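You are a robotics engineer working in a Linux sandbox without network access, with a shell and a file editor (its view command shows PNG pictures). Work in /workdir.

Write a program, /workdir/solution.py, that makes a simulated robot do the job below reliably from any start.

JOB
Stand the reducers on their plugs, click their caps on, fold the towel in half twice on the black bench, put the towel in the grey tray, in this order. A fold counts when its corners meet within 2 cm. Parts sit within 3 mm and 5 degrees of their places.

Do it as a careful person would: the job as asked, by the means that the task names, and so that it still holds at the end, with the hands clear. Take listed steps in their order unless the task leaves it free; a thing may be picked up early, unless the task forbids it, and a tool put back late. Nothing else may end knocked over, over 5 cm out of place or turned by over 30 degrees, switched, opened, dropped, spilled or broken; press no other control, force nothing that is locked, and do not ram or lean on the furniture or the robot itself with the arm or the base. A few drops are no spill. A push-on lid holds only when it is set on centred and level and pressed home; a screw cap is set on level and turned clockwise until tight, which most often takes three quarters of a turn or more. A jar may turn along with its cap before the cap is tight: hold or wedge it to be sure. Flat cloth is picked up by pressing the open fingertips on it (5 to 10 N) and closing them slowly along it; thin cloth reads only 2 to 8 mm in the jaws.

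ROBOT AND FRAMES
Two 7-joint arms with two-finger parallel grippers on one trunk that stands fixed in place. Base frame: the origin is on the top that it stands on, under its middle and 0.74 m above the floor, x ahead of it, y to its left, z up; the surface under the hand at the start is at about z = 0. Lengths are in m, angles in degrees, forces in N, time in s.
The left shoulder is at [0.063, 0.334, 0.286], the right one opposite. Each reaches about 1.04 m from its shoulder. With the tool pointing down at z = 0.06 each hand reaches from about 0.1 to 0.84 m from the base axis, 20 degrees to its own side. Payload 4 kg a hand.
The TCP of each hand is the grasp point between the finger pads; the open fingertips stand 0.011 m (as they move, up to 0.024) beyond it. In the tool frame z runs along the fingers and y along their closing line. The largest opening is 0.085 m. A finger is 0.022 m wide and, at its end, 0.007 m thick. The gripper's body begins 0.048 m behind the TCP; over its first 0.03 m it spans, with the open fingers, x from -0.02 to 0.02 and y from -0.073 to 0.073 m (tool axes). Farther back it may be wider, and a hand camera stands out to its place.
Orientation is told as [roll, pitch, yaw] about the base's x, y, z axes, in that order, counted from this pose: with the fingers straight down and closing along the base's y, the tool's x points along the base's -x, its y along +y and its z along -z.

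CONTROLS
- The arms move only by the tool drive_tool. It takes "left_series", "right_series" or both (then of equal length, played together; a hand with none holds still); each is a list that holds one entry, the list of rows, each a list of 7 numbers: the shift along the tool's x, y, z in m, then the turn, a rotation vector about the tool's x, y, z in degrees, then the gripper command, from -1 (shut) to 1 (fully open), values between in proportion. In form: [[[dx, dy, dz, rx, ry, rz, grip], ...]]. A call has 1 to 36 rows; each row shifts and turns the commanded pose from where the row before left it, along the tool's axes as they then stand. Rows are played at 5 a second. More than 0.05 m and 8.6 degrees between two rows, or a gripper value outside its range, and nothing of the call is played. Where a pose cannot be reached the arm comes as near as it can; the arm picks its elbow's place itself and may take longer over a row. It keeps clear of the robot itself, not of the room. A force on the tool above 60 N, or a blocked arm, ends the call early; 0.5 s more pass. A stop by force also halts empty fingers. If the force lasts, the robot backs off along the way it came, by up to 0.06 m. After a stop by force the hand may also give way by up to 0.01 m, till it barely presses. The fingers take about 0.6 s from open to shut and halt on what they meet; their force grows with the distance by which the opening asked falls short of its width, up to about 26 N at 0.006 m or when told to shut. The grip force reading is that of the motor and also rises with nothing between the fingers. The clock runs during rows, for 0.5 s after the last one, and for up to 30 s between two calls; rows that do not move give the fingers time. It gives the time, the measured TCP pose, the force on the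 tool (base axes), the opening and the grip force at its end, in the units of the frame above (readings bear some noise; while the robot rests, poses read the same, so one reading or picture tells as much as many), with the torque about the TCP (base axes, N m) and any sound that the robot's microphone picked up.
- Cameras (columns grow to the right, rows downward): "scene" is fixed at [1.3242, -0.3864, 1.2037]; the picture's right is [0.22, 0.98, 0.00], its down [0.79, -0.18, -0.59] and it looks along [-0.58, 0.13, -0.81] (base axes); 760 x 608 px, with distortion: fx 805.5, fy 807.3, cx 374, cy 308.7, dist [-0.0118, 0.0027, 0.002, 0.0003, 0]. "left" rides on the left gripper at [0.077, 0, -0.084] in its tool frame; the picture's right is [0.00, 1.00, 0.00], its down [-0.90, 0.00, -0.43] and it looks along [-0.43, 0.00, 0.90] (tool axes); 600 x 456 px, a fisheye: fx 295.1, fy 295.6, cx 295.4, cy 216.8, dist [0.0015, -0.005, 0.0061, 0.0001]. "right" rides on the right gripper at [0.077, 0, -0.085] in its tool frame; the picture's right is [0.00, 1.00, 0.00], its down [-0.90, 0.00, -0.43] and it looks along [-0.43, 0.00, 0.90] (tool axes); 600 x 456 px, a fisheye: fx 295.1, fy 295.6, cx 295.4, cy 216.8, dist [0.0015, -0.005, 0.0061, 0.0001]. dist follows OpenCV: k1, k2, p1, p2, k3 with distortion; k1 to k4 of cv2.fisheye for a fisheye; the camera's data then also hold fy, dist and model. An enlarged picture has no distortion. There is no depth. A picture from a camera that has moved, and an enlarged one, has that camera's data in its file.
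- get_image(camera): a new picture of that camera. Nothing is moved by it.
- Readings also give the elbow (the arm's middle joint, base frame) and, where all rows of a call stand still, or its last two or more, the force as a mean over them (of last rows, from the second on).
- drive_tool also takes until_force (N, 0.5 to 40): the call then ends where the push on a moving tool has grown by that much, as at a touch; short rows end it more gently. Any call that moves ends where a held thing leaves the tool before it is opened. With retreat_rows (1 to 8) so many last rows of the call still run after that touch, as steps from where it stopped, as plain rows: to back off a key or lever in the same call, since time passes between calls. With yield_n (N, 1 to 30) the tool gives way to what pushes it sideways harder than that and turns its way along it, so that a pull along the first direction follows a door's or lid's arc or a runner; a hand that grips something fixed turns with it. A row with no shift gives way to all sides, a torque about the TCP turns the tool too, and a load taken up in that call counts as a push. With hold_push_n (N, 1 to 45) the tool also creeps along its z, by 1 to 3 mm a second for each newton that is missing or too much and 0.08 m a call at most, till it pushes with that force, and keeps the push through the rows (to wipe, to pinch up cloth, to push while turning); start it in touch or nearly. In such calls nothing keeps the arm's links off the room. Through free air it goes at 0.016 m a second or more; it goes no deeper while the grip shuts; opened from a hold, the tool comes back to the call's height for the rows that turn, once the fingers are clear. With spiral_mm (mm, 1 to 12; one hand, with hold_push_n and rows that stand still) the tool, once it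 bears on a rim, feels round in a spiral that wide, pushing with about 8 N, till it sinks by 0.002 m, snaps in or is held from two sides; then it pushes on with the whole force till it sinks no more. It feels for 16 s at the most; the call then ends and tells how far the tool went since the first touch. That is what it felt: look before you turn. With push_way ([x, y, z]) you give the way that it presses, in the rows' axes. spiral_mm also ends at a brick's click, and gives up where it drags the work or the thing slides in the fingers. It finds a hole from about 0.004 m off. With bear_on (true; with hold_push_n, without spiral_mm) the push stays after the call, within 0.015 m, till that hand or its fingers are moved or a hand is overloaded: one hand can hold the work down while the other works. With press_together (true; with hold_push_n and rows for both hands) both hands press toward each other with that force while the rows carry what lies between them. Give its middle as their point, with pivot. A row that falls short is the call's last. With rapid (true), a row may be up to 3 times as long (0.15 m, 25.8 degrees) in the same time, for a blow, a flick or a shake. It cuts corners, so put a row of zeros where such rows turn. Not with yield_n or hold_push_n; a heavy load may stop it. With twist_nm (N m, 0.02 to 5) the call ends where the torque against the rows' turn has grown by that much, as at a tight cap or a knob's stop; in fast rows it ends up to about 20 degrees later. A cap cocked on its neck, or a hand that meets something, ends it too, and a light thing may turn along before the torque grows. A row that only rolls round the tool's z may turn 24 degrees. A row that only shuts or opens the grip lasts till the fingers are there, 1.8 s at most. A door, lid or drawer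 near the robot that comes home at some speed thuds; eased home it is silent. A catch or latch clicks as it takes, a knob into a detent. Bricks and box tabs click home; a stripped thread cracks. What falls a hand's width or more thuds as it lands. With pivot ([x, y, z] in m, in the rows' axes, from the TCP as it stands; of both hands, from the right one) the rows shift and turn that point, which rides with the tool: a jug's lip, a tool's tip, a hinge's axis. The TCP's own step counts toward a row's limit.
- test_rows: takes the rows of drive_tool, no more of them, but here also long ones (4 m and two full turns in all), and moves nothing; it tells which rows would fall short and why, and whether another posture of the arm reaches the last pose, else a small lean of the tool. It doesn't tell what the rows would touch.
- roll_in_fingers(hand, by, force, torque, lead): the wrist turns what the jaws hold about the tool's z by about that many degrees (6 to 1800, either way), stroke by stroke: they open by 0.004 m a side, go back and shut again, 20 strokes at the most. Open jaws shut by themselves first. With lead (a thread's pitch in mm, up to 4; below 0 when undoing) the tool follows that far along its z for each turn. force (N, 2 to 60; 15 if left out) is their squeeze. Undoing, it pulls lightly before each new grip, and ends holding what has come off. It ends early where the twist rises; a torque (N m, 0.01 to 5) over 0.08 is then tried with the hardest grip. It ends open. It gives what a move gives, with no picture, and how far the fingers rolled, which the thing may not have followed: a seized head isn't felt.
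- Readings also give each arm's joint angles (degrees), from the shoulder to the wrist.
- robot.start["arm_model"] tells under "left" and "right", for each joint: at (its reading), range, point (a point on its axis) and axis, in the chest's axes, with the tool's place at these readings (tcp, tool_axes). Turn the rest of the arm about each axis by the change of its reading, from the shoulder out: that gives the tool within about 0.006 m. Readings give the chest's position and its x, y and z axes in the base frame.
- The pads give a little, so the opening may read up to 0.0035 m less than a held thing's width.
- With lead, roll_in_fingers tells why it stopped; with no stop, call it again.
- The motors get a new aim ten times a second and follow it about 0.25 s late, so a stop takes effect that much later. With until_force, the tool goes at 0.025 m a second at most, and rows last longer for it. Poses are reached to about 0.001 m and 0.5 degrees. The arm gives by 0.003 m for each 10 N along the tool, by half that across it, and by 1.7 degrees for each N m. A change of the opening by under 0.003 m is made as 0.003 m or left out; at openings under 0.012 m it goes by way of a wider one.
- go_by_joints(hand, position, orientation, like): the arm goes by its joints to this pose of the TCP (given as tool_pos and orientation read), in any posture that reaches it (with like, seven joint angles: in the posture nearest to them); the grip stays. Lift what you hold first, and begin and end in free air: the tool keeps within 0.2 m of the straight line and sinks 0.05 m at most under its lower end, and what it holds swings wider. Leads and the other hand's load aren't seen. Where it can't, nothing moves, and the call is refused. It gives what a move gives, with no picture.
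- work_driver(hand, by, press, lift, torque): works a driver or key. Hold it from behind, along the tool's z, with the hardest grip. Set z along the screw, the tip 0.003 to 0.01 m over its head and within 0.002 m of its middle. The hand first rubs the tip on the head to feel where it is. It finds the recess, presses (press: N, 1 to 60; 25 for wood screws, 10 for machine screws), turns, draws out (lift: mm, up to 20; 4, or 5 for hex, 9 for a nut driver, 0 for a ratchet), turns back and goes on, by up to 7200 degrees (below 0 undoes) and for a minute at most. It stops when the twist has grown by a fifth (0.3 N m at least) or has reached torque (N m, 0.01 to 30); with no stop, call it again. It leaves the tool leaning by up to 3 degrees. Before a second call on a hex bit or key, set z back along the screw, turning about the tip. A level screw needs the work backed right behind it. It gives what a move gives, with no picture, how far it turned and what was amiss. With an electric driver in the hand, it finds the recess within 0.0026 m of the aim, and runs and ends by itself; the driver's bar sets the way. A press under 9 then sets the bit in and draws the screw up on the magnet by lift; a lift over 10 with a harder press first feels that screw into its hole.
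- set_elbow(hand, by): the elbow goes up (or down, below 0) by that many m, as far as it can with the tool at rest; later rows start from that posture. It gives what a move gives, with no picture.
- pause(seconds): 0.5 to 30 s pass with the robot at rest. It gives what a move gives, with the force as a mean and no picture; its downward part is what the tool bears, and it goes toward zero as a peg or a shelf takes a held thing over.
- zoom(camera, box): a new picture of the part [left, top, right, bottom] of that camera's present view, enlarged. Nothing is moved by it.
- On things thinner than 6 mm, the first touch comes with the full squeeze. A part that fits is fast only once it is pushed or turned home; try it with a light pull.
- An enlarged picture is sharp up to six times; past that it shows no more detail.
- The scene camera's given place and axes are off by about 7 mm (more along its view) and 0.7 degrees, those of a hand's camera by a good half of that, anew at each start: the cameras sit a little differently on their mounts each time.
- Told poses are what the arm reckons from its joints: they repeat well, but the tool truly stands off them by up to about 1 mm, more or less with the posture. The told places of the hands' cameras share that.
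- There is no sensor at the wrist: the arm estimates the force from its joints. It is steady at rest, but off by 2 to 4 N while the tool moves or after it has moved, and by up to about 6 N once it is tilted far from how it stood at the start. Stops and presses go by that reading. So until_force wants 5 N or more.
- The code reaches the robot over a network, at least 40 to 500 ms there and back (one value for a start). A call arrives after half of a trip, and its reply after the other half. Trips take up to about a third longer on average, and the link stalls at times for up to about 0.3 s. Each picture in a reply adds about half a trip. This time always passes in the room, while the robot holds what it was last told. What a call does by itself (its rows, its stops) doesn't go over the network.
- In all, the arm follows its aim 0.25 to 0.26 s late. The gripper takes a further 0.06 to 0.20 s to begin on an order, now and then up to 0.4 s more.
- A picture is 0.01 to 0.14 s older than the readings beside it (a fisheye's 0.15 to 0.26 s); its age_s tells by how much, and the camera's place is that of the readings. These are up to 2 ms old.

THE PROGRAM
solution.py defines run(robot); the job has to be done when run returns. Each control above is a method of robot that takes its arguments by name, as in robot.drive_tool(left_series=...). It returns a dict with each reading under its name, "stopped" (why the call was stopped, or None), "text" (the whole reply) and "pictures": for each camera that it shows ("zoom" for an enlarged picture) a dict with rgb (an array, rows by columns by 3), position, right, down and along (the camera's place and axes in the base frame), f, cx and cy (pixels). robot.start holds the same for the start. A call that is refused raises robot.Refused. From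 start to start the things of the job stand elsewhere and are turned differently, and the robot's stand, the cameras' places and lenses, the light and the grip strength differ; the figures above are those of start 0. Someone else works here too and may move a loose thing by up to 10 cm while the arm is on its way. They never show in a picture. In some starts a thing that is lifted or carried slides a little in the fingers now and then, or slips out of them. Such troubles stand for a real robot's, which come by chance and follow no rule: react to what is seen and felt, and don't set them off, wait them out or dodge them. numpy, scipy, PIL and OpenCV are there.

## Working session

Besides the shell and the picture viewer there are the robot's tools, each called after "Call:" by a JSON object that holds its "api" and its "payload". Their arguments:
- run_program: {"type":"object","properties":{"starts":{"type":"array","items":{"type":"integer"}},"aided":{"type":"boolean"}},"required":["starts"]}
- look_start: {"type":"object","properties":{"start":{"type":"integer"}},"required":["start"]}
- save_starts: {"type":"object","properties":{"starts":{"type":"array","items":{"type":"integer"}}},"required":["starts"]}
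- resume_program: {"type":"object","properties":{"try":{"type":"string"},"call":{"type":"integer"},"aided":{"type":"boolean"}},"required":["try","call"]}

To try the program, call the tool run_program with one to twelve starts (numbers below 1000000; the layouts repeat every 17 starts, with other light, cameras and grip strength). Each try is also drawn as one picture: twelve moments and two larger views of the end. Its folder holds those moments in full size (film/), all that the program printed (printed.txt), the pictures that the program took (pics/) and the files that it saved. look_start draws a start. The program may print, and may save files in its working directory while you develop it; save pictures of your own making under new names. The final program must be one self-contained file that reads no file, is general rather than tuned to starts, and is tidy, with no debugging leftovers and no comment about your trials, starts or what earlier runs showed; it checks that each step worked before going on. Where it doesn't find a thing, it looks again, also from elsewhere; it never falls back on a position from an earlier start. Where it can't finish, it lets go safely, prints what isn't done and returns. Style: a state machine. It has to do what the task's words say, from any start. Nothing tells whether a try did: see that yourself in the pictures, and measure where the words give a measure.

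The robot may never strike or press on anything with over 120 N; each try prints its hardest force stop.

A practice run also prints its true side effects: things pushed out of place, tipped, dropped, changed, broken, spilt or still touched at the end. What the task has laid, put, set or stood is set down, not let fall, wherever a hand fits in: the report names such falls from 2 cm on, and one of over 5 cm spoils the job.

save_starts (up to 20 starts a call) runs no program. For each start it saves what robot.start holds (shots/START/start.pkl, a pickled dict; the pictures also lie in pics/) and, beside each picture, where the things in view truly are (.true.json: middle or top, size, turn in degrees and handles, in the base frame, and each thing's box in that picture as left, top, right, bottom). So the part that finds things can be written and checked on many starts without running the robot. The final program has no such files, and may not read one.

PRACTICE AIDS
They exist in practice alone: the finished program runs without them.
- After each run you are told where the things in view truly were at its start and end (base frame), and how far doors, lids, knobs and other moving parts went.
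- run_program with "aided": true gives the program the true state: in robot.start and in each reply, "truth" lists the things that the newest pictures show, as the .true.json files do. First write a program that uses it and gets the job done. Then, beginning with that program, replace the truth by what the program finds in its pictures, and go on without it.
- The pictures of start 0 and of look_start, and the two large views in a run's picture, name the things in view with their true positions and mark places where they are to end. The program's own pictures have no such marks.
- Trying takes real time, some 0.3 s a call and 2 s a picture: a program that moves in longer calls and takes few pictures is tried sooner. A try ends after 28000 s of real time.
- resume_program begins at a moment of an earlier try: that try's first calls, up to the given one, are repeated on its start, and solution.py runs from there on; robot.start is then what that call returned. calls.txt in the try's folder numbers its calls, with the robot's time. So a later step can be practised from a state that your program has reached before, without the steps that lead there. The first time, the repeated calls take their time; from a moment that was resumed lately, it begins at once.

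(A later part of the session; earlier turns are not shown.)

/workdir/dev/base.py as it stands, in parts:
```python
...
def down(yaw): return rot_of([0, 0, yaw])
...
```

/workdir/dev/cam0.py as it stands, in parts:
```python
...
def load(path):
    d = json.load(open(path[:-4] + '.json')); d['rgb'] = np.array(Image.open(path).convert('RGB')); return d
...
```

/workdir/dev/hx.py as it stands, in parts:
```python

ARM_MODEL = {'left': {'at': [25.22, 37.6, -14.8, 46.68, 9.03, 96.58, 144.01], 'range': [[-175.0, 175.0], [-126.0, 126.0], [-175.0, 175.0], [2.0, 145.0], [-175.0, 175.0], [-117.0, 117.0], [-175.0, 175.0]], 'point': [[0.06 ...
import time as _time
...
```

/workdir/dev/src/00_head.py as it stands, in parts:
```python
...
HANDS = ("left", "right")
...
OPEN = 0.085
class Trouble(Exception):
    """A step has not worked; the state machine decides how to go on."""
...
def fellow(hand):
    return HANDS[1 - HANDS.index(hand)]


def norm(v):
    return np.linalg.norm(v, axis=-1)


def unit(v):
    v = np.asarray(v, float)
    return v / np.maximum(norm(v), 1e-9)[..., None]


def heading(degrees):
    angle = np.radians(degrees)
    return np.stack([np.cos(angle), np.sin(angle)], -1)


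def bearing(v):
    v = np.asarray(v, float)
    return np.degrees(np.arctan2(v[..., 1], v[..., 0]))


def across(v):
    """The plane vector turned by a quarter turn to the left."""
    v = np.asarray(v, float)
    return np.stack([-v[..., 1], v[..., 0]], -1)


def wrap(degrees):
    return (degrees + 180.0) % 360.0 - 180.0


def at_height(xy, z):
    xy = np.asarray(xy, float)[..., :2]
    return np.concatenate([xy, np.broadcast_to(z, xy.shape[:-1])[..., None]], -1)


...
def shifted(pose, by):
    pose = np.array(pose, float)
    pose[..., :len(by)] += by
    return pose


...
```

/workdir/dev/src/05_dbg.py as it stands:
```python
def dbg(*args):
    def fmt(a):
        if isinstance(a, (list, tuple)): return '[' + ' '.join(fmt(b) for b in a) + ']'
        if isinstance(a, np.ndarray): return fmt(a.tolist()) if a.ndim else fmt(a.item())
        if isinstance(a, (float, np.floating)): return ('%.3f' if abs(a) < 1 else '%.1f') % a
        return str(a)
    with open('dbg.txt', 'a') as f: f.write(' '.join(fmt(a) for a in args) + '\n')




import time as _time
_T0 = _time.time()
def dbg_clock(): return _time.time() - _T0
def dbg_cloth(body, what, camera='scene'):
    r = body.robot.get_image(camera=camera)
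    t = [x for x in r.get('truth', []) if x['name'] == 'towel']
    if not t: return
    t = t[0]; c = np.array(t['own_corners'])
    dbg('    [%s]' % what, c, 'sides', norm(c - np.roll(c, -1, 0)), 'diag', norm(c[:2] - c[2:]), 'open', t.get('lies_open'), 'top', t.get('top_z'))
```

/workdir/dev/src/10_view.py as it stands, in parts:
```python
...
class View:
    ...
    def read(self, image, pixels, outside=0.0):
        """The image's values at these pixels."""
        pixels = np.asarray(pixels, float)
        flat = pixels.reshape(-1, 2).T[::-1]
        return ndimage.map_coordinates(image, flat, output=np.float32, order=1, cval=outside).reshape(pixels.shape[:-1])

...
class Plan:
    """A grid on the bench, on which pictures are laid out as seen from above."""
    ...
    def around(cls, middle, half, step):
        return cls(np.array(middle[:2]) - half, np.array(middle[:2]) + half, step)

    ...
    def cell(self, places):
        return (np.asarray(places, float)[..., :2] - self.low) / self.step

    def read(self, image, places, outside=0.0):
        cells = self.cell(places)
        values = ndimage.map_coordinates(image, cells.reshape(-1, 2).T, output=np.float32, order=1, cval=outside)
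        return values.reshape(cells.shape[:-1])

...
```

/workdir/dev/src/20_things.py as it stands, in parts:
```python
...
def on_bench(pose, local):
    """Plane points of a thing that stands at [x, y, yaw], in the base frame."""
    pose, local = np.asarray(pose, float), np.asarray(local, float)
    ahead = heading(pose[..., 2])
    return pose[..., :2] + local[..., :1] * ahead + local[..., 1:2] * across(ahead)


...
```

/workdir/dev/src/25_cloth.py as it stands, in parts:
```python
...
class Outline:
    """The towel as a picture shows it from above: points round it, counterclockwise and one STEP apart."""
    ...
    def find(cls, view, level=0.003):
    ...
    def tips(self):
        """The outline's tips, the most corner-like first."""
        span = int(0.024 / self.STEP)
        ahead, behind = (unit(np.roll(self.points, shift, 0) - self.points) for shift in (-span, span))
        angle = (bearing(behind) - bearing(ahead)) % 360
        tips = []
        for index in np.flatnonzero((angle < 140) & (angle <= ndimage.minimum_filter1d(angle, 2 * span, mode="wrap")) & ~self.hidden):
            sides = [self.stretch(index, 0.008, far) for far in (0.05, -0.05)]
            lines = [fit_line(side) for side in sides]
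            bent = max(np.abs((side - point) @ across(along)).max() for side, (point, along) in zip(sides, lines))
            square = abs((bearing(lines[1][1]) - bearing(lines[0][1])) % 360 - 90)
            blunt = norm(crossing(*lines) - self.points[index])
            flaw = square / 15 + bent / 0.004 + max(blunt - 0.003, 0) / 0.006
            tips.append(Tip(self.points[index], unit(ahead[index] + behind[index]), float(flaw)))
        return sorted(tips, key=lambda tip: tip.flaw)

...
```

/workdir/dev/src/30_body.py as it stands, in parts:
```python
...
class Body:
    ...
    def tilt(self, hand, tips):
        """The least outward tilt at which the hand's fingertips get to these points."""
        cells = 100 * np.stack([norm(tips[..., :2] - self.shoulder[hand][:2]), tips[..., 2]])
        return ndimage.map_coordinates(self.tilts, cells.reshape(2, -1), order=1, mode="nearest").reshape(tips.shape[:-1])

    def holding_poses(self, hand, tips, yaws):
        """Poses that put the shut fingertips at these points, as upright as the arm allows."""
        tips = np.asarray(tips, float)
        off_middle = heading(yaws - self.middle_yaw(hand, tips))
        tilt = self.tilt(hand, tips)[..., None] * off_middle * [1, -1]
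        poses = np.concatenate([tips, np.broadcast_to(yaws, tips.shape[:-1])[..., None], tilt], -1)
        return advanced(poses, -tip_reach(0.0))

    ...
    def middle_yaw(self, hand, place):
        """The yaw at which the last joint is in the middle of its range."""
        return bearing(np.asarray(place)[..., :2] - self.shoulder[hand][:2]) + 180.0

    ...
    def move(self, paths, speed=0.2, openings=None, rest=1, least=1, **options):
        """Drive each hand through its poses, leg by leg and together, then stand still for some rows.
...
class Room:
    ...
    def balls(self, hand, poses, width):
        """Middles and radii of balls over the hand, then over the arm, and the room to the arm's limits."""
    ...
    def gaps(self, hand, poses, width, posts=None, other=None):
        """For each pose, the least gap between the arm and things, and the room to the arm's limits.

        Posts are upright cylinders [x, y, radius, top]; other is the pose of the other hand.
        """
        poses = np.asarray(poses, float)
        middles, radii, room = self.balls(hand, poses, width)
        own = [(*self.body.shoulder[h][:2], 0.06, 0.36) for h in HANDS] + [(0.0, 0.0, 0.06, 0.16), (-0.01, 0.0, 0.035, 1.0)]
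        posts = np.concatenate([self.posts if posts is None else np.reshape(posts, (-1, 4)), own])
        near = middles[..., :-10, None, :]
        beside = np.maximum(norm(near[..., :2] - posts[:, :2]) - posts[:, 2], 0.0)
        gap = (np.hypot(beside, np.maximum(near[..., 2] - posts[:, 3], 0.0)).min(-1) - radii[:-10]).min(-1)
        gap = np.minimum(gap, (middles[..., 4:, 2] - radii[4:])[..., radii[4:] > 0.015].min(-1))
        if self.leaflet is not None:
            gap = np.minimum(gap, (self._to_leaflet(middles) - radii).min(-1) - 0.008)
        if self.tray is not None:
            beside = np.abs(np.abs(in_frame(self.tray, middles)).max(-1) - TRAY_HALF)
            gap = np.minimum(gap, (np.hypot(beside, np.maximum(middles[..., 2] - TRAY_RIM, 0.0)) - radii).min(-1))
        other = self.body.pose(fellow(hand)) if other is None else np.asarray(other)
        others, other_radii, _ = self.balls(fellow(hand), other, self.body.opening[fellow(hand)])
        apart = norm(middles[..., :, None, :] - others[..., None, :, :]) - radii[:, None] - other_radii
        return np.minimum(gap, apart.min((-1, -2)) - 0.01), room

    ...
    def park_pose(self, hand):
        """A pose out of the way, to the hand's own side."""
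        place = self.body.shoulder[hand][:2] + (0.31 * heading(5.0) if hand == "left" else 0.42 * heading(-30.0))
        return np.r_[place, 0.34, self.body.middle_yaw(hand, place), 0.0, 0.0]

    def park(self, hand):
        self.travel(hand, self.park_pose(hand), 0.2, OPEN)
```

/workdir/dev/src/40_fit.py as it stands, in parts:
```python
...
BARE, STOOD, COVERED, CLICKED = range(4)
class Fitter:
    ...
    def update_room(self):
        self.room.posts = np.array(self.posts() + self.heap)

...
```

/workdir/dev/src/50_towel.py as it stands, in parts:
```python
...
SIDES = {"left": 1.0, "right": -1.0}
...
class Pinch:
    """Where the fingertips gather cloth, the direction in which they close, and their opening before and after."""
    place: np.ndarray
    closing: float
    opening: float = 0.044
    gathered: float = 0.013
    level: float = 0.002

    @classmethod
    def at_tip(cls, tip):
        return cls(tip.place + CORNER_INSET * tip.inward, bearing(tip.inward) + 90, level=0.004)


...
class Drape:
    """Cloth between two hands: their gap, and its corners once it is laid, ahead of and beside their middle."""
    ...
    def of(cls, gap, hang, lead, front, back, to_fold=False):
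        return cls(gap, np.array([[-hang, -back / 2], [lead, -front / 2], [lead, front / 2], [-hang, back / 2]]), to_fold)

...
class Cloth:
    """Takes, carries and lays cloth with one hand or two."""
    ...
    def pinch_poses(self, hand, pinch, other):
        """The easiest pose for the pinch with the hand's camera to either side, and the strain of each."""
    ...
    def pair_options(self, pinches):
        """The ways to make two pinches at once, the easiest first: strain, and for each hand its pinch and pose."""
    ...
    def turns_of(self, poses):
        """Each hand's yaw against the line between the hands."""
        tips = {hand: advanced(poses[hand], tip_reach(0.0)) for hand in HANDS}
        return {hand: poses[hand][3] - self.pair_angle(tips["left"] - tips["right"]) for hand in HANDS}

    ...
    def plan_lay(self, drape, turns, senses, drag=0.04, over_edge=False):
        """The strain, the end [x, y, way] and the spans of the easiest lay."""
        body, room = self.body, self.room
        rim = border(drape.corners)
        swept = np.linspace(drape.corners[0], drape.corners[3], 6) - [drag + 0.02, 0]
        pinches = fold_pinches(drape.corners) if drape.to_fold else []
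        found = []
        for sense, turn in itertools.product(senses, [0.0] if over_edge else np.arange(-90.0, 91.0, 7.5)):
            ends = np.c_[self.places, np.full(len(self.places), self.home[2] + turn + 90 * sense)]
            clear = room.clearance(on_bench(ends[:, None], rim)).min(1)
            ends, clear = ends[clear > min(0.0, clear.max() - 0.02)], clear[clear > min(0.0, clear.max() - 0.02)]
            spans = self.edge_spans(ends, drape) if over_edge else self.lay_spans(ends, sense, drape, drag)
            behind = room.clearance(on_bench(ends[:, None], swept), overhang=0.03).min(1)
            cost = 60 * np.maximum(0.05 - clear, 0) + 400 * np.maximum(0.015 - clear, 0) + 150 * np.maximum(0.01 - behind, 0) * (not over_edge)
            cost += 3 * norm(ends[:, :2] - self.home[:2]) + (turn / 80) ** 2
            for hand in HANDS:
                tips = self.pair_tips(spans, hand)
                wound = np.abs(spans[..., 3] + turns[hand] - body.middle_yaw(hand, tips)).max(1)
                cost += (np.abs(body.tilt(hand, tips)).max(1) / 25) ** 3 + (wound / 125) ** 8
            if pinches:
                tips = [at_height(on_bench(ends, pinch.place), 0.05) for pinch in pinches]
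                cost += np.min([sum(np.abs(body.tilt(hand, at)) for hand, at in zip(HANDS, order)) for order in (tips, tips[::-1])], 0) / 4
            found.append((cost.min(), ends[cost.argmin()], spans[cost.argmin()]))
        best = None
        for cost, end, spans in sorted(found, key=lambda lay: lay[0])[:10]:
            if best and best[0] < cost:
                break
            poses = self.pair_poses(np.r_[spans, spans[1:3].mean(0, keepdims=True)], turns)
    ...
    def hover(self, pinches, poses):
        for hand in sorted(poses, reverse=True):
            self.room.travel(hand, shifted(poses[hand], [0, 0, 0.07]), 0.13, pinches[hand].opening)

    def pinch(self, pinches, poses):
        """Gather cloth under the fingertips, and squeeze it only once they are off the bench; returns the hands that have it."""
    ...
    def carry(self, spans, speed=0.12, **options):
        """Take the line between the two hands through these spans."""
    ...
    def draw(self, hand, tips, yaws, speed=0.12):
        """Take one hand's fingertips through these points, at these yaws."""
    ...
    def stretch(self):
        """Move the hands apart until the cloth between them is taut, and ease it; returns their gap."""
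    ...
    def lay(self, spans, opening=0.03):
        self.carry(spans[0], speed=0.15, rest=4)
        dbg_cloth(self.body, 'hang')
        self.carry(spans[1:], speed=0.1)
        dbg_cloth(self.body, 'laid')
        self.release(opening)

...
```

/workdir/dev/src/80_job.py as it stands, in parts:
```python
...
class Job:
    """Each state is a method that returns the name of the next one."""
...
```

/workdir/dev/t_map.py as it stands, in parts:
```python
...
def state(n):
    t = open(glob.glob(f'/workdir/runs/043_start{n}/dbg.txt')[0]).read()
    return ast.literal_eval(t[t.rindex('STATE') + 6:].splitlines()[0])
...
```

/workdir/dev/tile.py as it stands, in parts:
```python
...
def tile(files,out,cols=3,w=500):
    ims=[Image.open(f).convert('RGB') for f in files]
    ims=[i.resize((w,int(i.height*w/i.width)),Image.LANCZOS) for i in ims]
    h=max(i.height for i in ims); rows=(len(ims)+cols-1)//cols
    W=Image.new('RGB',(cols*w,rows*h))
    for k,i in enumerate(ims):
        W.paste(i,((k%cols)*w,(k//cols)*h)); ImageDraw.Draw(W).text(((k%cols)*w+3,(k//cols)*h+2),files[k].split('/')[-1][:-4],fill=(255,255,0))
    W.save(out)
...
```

View /workdir/view/t.png

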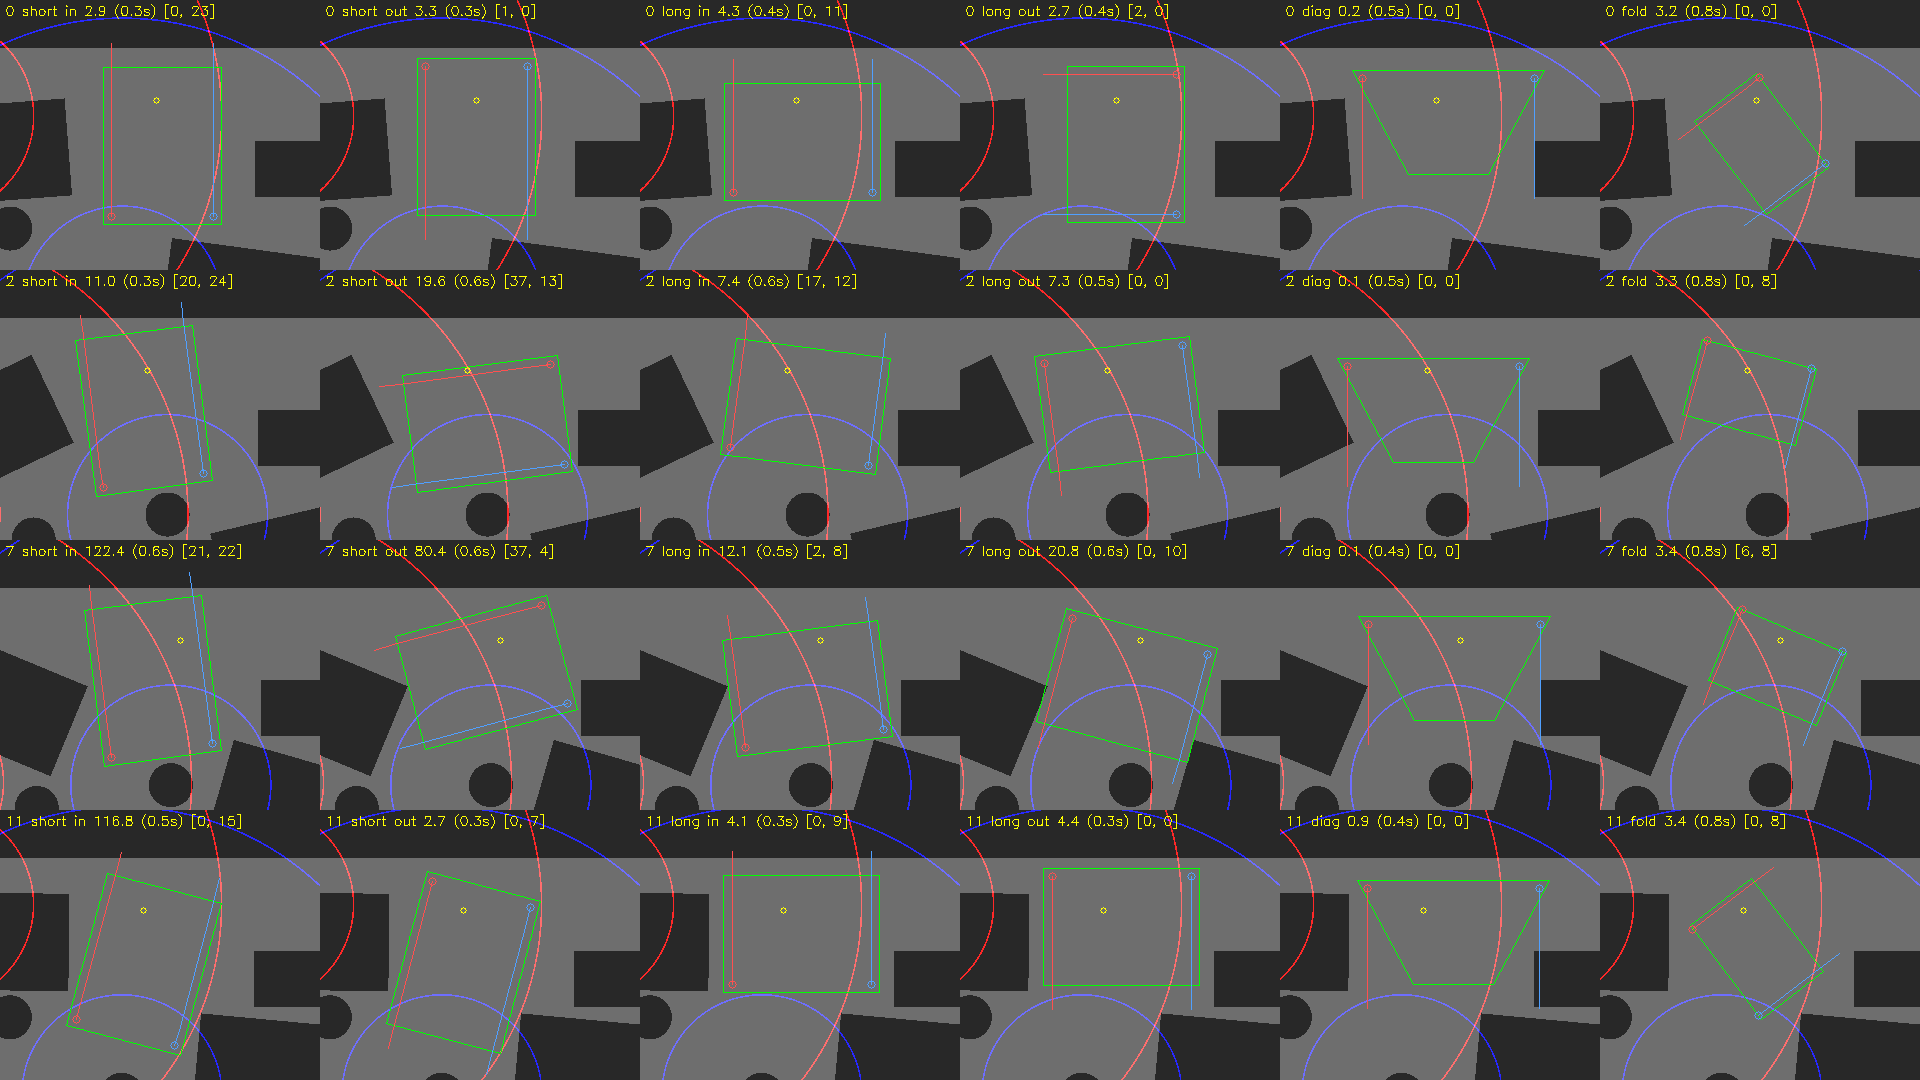

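```bash
cd /workdir && sed -i 's/_to_leaflet/to_leaflet/g' dev/src/30_body.py && python3 - <<'EOF'
p='/workdir/dev/src/50_towel.py'; s=open(p).read()
s=s.replace('''                cost += (np.abs(body.tilt(hand, tips)).max(1) / 25) ** 3 + (wound / 125) ** 8
''','''                balls, radii, _ = room.balls(hand, body.holding_poses(hand, tips[:, -1], spans[:, -1, 3] + turns[hand]), 0.03)
                crowded = np.maximum(0.03 - (room.to_leaflet(balls) - radii).min(1), 0)
                cost += (np.abs(body.tilt(hand, tips)).max(1) / 25) ** 3 + (wound / 125) ** 8 + 400 * crowded
''')
s=s.replace('''            ends, clear = ends[clear > min(0.0, clear.max() - 0.02)], clear[clear > min(0.0, clear.max() - 0.02)]
''','''            roomy = np.argsort(-clear)[:150]
            ends, clear = ends[roomy], clear[roomy]
''')
open(p,'w').write(s)
EOF
cat > dev/src/60_fold.py <<'EOF'


SHAPES = (np.array([0.393, 0.2935]), np.array([0.294, 0.196]), np.array([0.198, 0.151]))


class Folder:
    """Spreads the towel, folds it and draws it into the tray."""

    def __init__(self, body, room):
        self.body, self.room = body, room
        self.cloth = Cloth(body, room)
        self.outline = None
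        self.expected = on_bench(self.cloth.home, [0.0, 0.12])
        self.folds = 0
        self.crease = None

    # ------------------------------------------------------------ seeing it

    def look(self, hand, place, height):
        """The towel's outline, seen from above this place; the hand stands back, so that its fingers hide nothing."""
        place = place[:2] + 0.15 * height * unit(self.body.shoulder[hand][:2] - place[:2])
        return Outline.find(self.room.look(hand, place, height))

    def survey(self):
        """Look at the whole towel, with both hands off it."""
        self.room.park("left")
        place = self.expected
        for height in (0.3 - 0.04 * self.folds, 0.36, 0.4):
            outline = self.look("right", place, height)
            if outline is not None and not outline.hidden.any():
                break
            other = outline or Outline.find(self.body.view("scene"))
            place = place if other is None else other.middle
        if outline is None:
            raise Trouble("the towel is nowhere to be seen")
        self.outline, self.expected = outline, outline.middle
        dbg_cloth(self.body, 'survey')
        dbg_outline(outline)

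    def misfit(self):
        """By how much the outline differs from the shape that the towel should have by now."""
        corners, stray = self.outline.corners()
        sides = norm(np.roll(corners, -1, 0) - corners) - np.tile(SHAPES[self.folds], 2)
        diagonals = norm(corners[:2] - corners[2:])
        dbg('  shape', self.folds, 'sides', sides * 1e3, 'skew', (diagonals[0] - diagonals[1]) * 1e3, 'stray', stray * 1e3, corners)
        return max(stray, np.abs(sides).max() / 1.5, abs(diagonals[0] - diagonals[1]) / 2)

    def edges(self):
        """Pairs of tips that look like the ends of one of the towel's edges, each with its doubt."""
        outline, found = self.outline, []
        for first, second in itertools.permutations(outline.tips(), 2):
            chord = second.place - first.place
            between = outline.stretch(first.index, 0.0, (second.index - first.index) % len(outline.points) * outline.STEP)
            bow = np.abs((between - first.place) @ across(unit(chord))).max()
            short = SHAPES[0] - norm(chord)
            off = np.where(short > 0, short / 0.02, -short / 0.005).min()
            doubt = min(first.flaw, 4.0) + min(second.flaw, 4.0) + bow / 0.01 + off
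            if doubt < 14:
                found.append((doubt, first, second))
        return sorted(found, key=lambda edge: edge[0])

    # ------------------------------------------------------------ spreading it

    def choose_edge(self):
        """The plan for lifting the towel by the best of its edges and laying it out again, if any is to be seen."""
        cloth, best = self.cloth, None
        for doubt, first, second in self.edges()[:4]:
            chord = second.place - first.place
            width, length = SHAPES[0][::1 if norm(chord) > 0.33 else -1]
            drape = Drape.of(width - 0.04, length - 0.02, 0.02, width, width, to_fold=True)
            for strain, pinches, poses in cloth.pair_options([Pinch.at_tip(first), Pinch.at_tip(second)])[:2]:
                if best is None or doubt + strain / 4 < best[0]:
                    sense = np.sign((pinches["right"].place - pinches["left"].place) @ chord)
                    cost = doubt + (strain + cloth.plan_lay(drape, cloth.turns_of(poses), [sense])[0]) / 4
                    dbg('  edge', first.place, second.place, norm(chord), 'doubt', doubt, 'strain', strain, 'cost', cost, sense)
                    if best is None or cost < best[0]:
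                        best = cost, pinches, poses, drape, sense
        return best[1:] if best and best[0] < 16 else None

    def take_tip(self, tips, hands, worth):
        """Pinch the best of these tips with one of these hands; returns that hand."""
        body, cloth = self.body, self.cloth
        options = []
        for tip, hand in itertools.product(tips, hands):
            other = body.pose(fellow(hand)) if cloth.hands else self.room.park_pose(fellow(hand))
            poses, strains = cloth.pinch_poses(hand, Pinch.at_tip(tip), other)
            options += [(strain / 3 - worth(tip, hand, pose), tip, hand, pose) for pose, strain in zip(poses, strains) if strain < 100]
        if not options:
            raise Trouble("no tip of the towel can be reached")
        cost, tip, hand, pose = min(options, key=lambda option: option[0])
        dbg('  tip', hand, tip.place, tip.flaw, cost, pose)
        if not cloth.hands:
            self.room.park(fellow(hand))
        self.take({hand: Pinch.at_tip(tip)}, {hand: pose})
        return hand

    def take(self, pinches, poses):
        """Make these pinches; a hand that gets no cloth tries again, wider and farther in."""
        cloth = self.cloth
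        cloth.hover(pinches, poses)
        for hand in poses:
            dbg_cloth(self.body, 'hover', hand)
        for attempt in range(3):
            got = cloth.pinch(pinches, poses)
            for hand in poses:
                dbg_cloth(self.body, 'pinch', hand)
            poses = {hand: pose for hand, pose in poses.items() if hand not in got}
            if not poses:
                return
            for hand in poses:
                pinches[hand].opening += 0.008
                poses[hand] = shifted(poses[hand], 0.005 * unit(self.outline.middle - poses[hand][:2]))
            self.body.move({hand: shifted(pose, [0, 0, 0.03]) for hand, pose in poses.items()}, openings={hand: pinches[hand].opening for hand in poses})
        raise Trouble("the fingers get no hold of the towel")

    def draw_out(self):
        """Let the towel hang from one tip and lay it out lengthwise; the other hand takes its far end, which is a corner."""
        body, cloth, home = self.body, self.cloth, self.cloth.home
        hand = cloth.hands[0] if cloth.hands else self.take_tip(self.outline.tips(), HANDS, lambda tip, hand, pose: -min(tip.flaw, 6.0))
        way = SIDES[hand] * heading(home[2])
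        start, end = home[:2] - 0.13 * way, home[:2] + 0.27 * way
        yaws = home[2] + 180.0 * np.arange(-2, 3)
        yaw = yaws[np.abs(yaws - body.middle_yaw(hand, home)).argmin()]
        cloth.draw(hand, [at_height((body.tips(hand)[:2] + start) / 2, 0.3), at_height(start, 0.47)], [yaw, yaw], speed=0.15)
        dbg_cloth(body, 'hung')
        cloth.draw(hand, [at_height(end, 0.11)], [yaw])
        self.outline = self.look(fellow(hand), home[:2] - 0.06 * way, 0.22)
        dbg_cloth(body, 'drawn')
        if self.outline is None:
            raise Trouble("the towel's far end isn't seen")
        dbg_outline(self.outline)

        def worth(tip, hand, pose):
            wound = pose[3] + wrap(bearing(way) - bearing(tip.inward)) * 0 - body.middle_yaw(hand, home)
            return norm(tip.place - end) / 0.015 - min(tip.flaw, 4.0) - (wound / 120) ** 4

        self.take_tip(self.outline.tips(), [fellow(hand)], worth)

    def lay_out(self, drape=None, senses=(1, -1)):
        """Lift the towel by the two hands' holds, stretch it and lay it down."""
        cloth = self.cloth
        span = cloth.span()
        cloth.carry([np.r_[span[:2], 0.12, span[3:]], np.r_[cloth.home[:2], 0.3, cloth.home[2], span[4]]], speed=0.15, rest=2)
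        gap = cloth.stretch()
        dbg_cloth(self.body, 'stretched')
        if drape is None or abs(gap - drape.gap) > 0.03:
            hang, back = (np.interp(gap, [0.25, 0.34, 0.43], values) for values in ([0.37, 0.31, 0.24], [0.3, 0.36, 0.2]))
            drape = Drape.of(gap, hang, 0.02, gap + 0.05, back)
        drape.gap = gap
        cost, end, spans = cloth.plan_lay(drape, cloth.turns, senses)
        dbg('  lay', cost, end, gap)
        self.expected = on_bench(end, drape.corners.mean(0))
        cloth.lay(spans)
EOF
python3 - <<'EOF'
p='/workdir/dev/src/25_cloth.py'; s=open(p).read()
s=s.replace('''    place: np.ndarray
    inward: np.ndarray
    flaw: float
''','''    place: np.ndarray
    inward: np.ndarray
    flaw: float
    index: int
''').replace("unit(ahead[index] + behind[index]), float(flaw)))","unit(ahead[index] + behind[index]), float(flaw), int(index)))")
open(p,'w').write(s)
EOF
cat >> dev/src/05_dbg.py <<'EOF'
_N = [0]
def dbg_outline(outline):
    _N[0] += 1
    view = outline.view; plan = Plan.around(outline.middle, 0.28, 0.001)
    im = np.ascontiguousarray(np.uint8(np.dstack(plan.lay(view, 0.003, *np.moveaxis(view.rgb, -1, 0)))))
    px = lambda p: np.int32(np.round(plan.cell(p)[..., ::-1]))
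    for p, h in zip(px(outline.points[::2]), outline.hidden[::2]): im[np.clip(p[1], 0, 559), np.clip(p[0], 0, 559)] = (255, 0, 0) if h else (255, 255, 0)
    tips = outline.tips()
    for t in tips: cv2.line(im, tuple(px(t.place)), tuple(px(t.place + 0.027 * t.inward)), (255, 0, 255))
    im = np.ascontiguousarray(im[::-1, ::-1])
    for t in tips: cv2.putText(im, '%.1f' % t.flaw, tuple(559 - px(t.place - 0.018 * t.inward) + [-12, 5]), 0, 0.55, (255, 255, 255), 1)
    for k, c in enumerate(_C[0] if _C[0] is not None else []): cv2.circle(im, tuple(559 - px(c)), 3, (255, 0, 0), -1)
    cv2.imwrite('outline_%02d.png' % _N[0], im[..., ::-1])
    dbg('  outline', _N[0], 'area %.3f' % (outline.area / 0.115), 'hidden', int(outline.hidden.sum()), [(t.place, t.flaw) for t in tips[:6]])
_C = [None]
EOF
sed -i "s/t = t\[0\]; c = np.array(t\['own_corners'\])/t = t[0]; c = _C[0] = np.array(t['own_corners'])/" dev/src/05_dbg.py
python3 - <<'EOF'
import ast,glob
S={}
for n in (0,2,4,5,6,7,8,9,11,12,14,15):
    t=open(f'/workdir/runs/043_start{n}/dbg.txt').read(); S[n]=ast.literal_eval(t[t.rindex('STATE')+6:].splitlines()[0])
hx=open('/workdir/dev/hx.py').read()
arm=[l for l in hx.splitlines() if l.startswith('ARM_MODEL')][0]
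open('/workdir/dev/h0.py','w').write(f'''

{arm}
STATES = {S!r}
def dev_setup(robot):
    robot.start.setdefault("arm_model", ARM_MODEL)
    robot.start.setdefault("chest position", [-0.0002, -0.0, 0.2858])
    job = Job(robot); body, room = job.body, job.room
    for h in HANDS:
        w = body.width(h)
        body.opening[h] = OPEN if w > 0.08 else 0.0 if w < 0.015 else w
    T = robot.get_image(camera='scene')['truth']
    tray = [t for t in T if 'tray' in t['name']][0]
    n = min(STATES, key=lambda n: norm(np.array(STATES[n]['tray'][:2]) - (tray.get('centre') or tray.get('top'))[:2]))
    S = STATES[n]; dbg('layout', n)
    for k in ('brink', 'plate', 'leaflet', 'tray'): setattr(room, k, np.array(S[k]))
    body.mounts = {{k: np.array(v) for k, v in S['mounts'].items()}}
    job.fitter.seats = [CLICKED] * 6; job.fitter.update_room()
    return job
''')
EOF
cat > dev/h1.py <<'EOF'

def run(robot):
    job = dev_setup(robot); body, room = job.body, job.room
    f = Folder(body, room)
    for k in range(5):
        dbg('== round %d %.0f (%.0f)' % (k, body.reading['time'], dbg_clock()))
        f.survey()
        if f.outline.area > 0.1 and f.misfit() < 0.006: break
        if k == 4: break
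        plan = f.choose_edge()
        if plan:
            f.take(*plan[:2]); f.lay_out(plan[2], [plan[3]])
        else:
            f.draw_out(); f.lay_out()
EOF
./dev/build.sh dev/h0.py dev/h1.py; python3 -c "
import json;print([ (t['name'],list(t)) for t in json.load(open('/workdir/shots/0/pics/000_scene.true.json'))['things'] if 'tray' in t['name']])"; python3 dev/t_lay.py 7 11
```

```text
[('towel tray', ['name', 'top', 'size', 'yaw'])]
```

View /workdir/view/t.png

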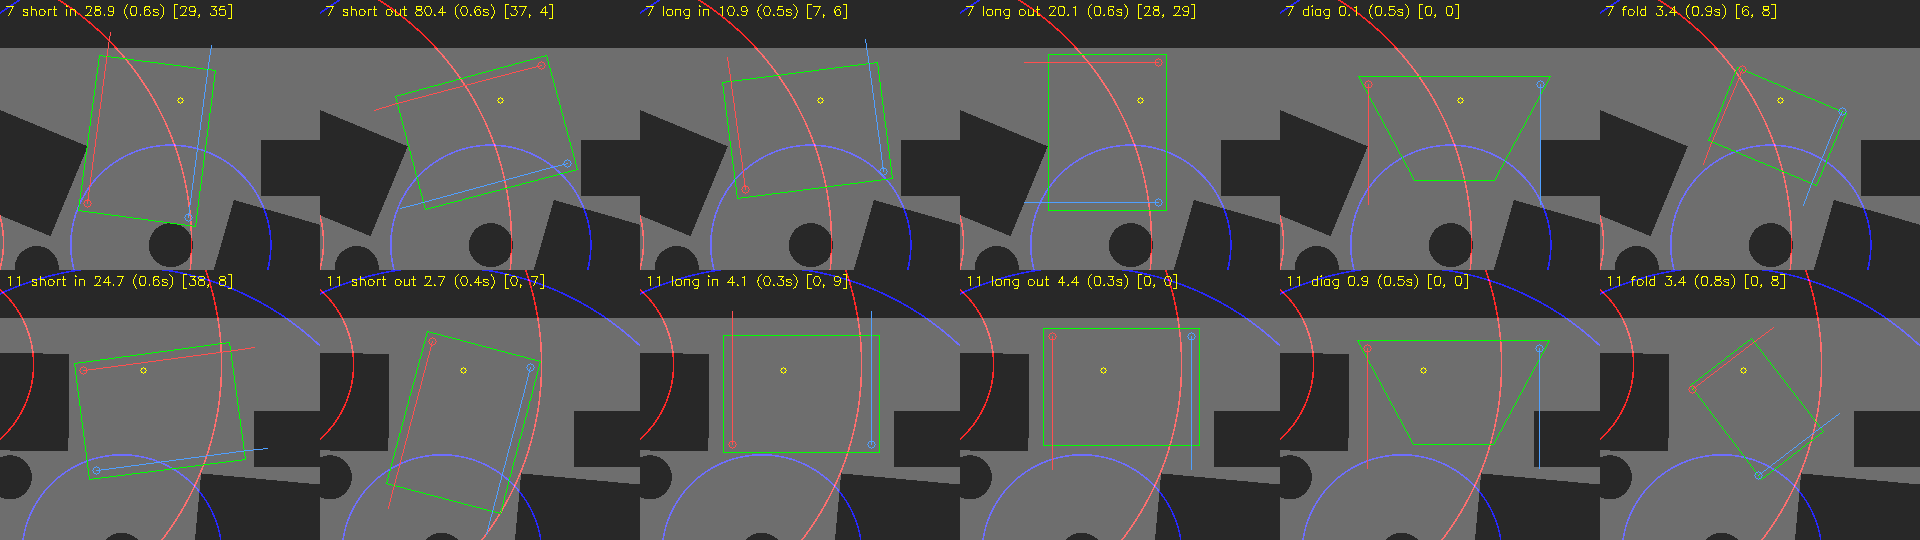

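Call:
{"api": "resume_program", "payload": {"try": "043_start0", "call": 273, "aided": true}}

```text
start 0: the program crashed; ended at 512 s after 67 calls; force stops 0; side effects: glass cloth is still touched; picture: runs/044_start0/film.png
truly, at the start (base frame, m): large reducer middle [0.805, -0.401, 0.023], turned -83.0 degrees; large reducer middle [0.718, -0.228, 0.023], turned -55.0 degrees; large reducer middle [0.387, -0.254, 0.023], turned -158.0 degrees; small reducer middle [0.684, -0.306, 0.02], turned 96.0 degrees; small reducer middle [0.812, -0.285, 0.02], turned -21.0 degrees; small reducer middle [0.52, 0.029, 0.02], turned -91.0 degrees; red dust cap middle [0.512, -0.146, 0.006], turned -63.0 degrees; red dust cap middle [0.616, -0.102, 0.006], turned 61.0 degrees; red dust cap middle [0.555, -0.222, 0.006], turned 106.0 degrees; yellow dust cap middle [0.495, -0.305, 0.006], turned 42.0 degrees; yellow dust cap middle [0.421, 0.016, 0.006], turned 32.0 degrees; yellow dust cap middle [0.446, 0.079, 0.006], turned 170.0 degrees; towel middle [0.345, -0.087, 0.021], its own corners [[0.435, -0.16, 0.01], [0.35, -0.189, 0.001], [0.306, -0.098, 0.023], [0.37, 0.016, 0.001]], 27% lying open; black bench top [0.341, -0.225, 0.0], turned 135.0 degrees; towel tray top [0.153, 0.121, 0.004], turned 139.0 degrees; fittings leaflet middle [0.32, -0.529, 0.133], turned 127.0 degrees
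truly, at the end (base frame, m): large reducer middle [0.647, -0.485, 0.035], turned -92.0 degrees; large reducer middle [0.541, -0.379, 0.035], turned -62.0 degrees; large reducer middle [0.594, -0.432, 0.035], turned -153.0 degrees; small reducer middle [0.591, -0.328, 0.032], turned 94.0 degrees; small reducer middle [0.697, -0.435, 0.032], turned -20.0 degrees; small reducer middle [0.644, -0.382, 0.032], turned -94.0 degrees; red dust cap middle [0.594, -0.432, 0.054], turned -67.0 degrees; red dust cap middle [0.647, -0.485, 0.054], turned 61.0 degrees; red dust cap middle [0.541, -0.379, 0.054], turned 122.0 degrees; yellow dust cap middle [0.591, -0.328, 0.049], turned 90.0 degrees; yellow dust cap middle [0.697, -0.435, 0.049], turned 25.0 degrees; yellow dust cap middle [0.644, -0.382, 0.049], turned 135.0 degrees; towel middle [0.582, -0.09, 0.101], its own corners [[0.58, -0.157, 0.294], [0.599, -0.111, 0.043], [0.44, -0.09, 0.001], [0.658, -0.133, 0.004]], 17% lying open; black bench top [0.341, -0.225, 0.0], turned 135.0 degrees; towel tray top [0.153, 0.121, 0.004], turned 139.0 degrees; grey tray middle [0.153, 0.121, 0.013], turned 139.0 degrees
Traceback (most recent call last):
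  File "solution.py", line 1921, in run
    f.take(*plan[:2]); f.lay_out(plan[2], [plan[3]])
                       ~~~~~~~~~^^^^^^^^^^^^^^^^^^^^
  File "solution.py", line 1771, in lay_out
    gap = cloth.stretch()
  File "solution.py", line 1608, in stretch
    stopped = self.carry(np.r_[span[:4], 0.48], speed=0.025, until_force=5.0, rest=0)
  File "solution.py", line 1589, in carry
    self.check_hold()
    ~~~~~~~~~~~~~~~^^
  File "solution.py", line 1552, in check_hold
    raise Trouble("the towel has slipped out of the fingers")
<run_path>.Trouble: the towel has slipped out of the fingers
```

Call:
{"api": "resume_program", "payload": {"try": "043_start2", "call": 286, "aided": true}}

```text
start 2: the program crashed; ended at 456 s after 34 calls; force stops 0; side effects: glass cloth is still touched; picture: runs/045_start2/film.png
truly, at the start (base frame, m): large reducer middle [0.432, -0.819, 0.023], turned 161.0 degrees; large reducer middle [0.419, -0.666, 0.023], turned 109.0 degrees; large reducer middle [0.509, -0.626, 0.023], turned 140.0 degrees; small reducer middle [0.516, -0.716, 0.02], turned 73.0 degrees; small reducer middle [0.28, -0.871, 0.02], turned 113.0 degrees; small reducer middle [0.468, -0.353, 0.02], turned 176.0 degrees; red dust cap middle [0.412, -0.549, 0.006], turned 81.0 degrees; red dust cap middle [0.482, -0.451, 0.006], turned -28.0 degrees; red dust cap middle [0.259, -0.486, 0.006], turned -171.0 degrees; yellow dust cap middle [0.464, -0.183, 0.006], turned -160.0 degrees; yellow dust cap middle [0.523, -0.52, 0.006], turned -168.0 degrees; yellow dust cap middle [0.325, -0.4, 0.006], turned -142.0 degrees; towel middle [0.225, -0.264, 0.02], its own corners [[0.233, -0.366, 0.004], [0.154, -0.35, 0.001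], [0.197, -0.264, 0.032], [0.272, -0.164, 0.001]], 25% lying open; black bench top [0.182, -0.35, 0.0], turned 90.0 degrees; towel tray top [0.298, 0.062, 0.004], turned 116.0 degrees; grey tray middle [0.298, 0.062, 0.013], turned 116.0 degrees
truly, at the end (base frame, m): large reducer middle [0.215, -0.6, 0.035], turned 161.0 degrees; large reducer middle [0.214, -0.675, 0.035], turned 71.0 degrees; large reducer middle [0.214, -0.75, 0.035], turned 141.0 degrees; small reducer middle [0.286, -0.675, 0.032], turned 80.0 degrees; small reducer middle [0.287, -0.6, 0.032], turned 117.0 degrees; small reducer middle [0.287, -0.75, 0.032], turned 177.0 degrees; red dust cap middle [0.215, -0.6, 0.054], turned 82.0 degrees; red dust cap middle [0.214, -0.675, 0.054], turned -32.0 degrees; red dust cap middle [0.214, -0.75, 0.054], turned -167.0 degrees; yellow dust cap middle [0.286, -0.675, 0.049], turned 178.0 degrees; yellow dust cap middle [0.287, -0.6, 0.049], turned -166.0 degrees; yellow dust cap middle [0.287, -0.75, 0.049], turned -145.0 degrees; towel middle [0.417, -0.093, 0.175], its own corners [[0.384, -0.128, 0.275], [0.367, -0.056, 0.16], [0.431, -0.065, 0.004], [0.497, -0.083, 0.026]], 11% lying open; black bench top [0.182, -0.35, 0.0], turned 90.0 degrees; grey tray middle [0.298, 0.062, 0.013], turned 116.0 degrees
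Traceback (most recent call last):
  File "solution.py", line 1923, in run
    f.draw_out(); f.lay_out()
                  ~~~~~~~~~^^
  File "solution.py", line 1771, in lay_out
    gap = cloth.stretch()
  File "solution.py", line 1608, in stretch
    stopped = self.carry(np.r_[span[:4], 0.48], speed=0.025, until_force=5.0, rest=0)
  File "solution.py", line 1589, in carry
    self.check_hold()
    ~~~~~~~~~~~~~~~^^
  File "solution.py", line 1552, in check_hold
    raise Trouble("the towel has slipped out of the fingers")
<run_path>.Trouble: the towel has slipped out of the fingers
```

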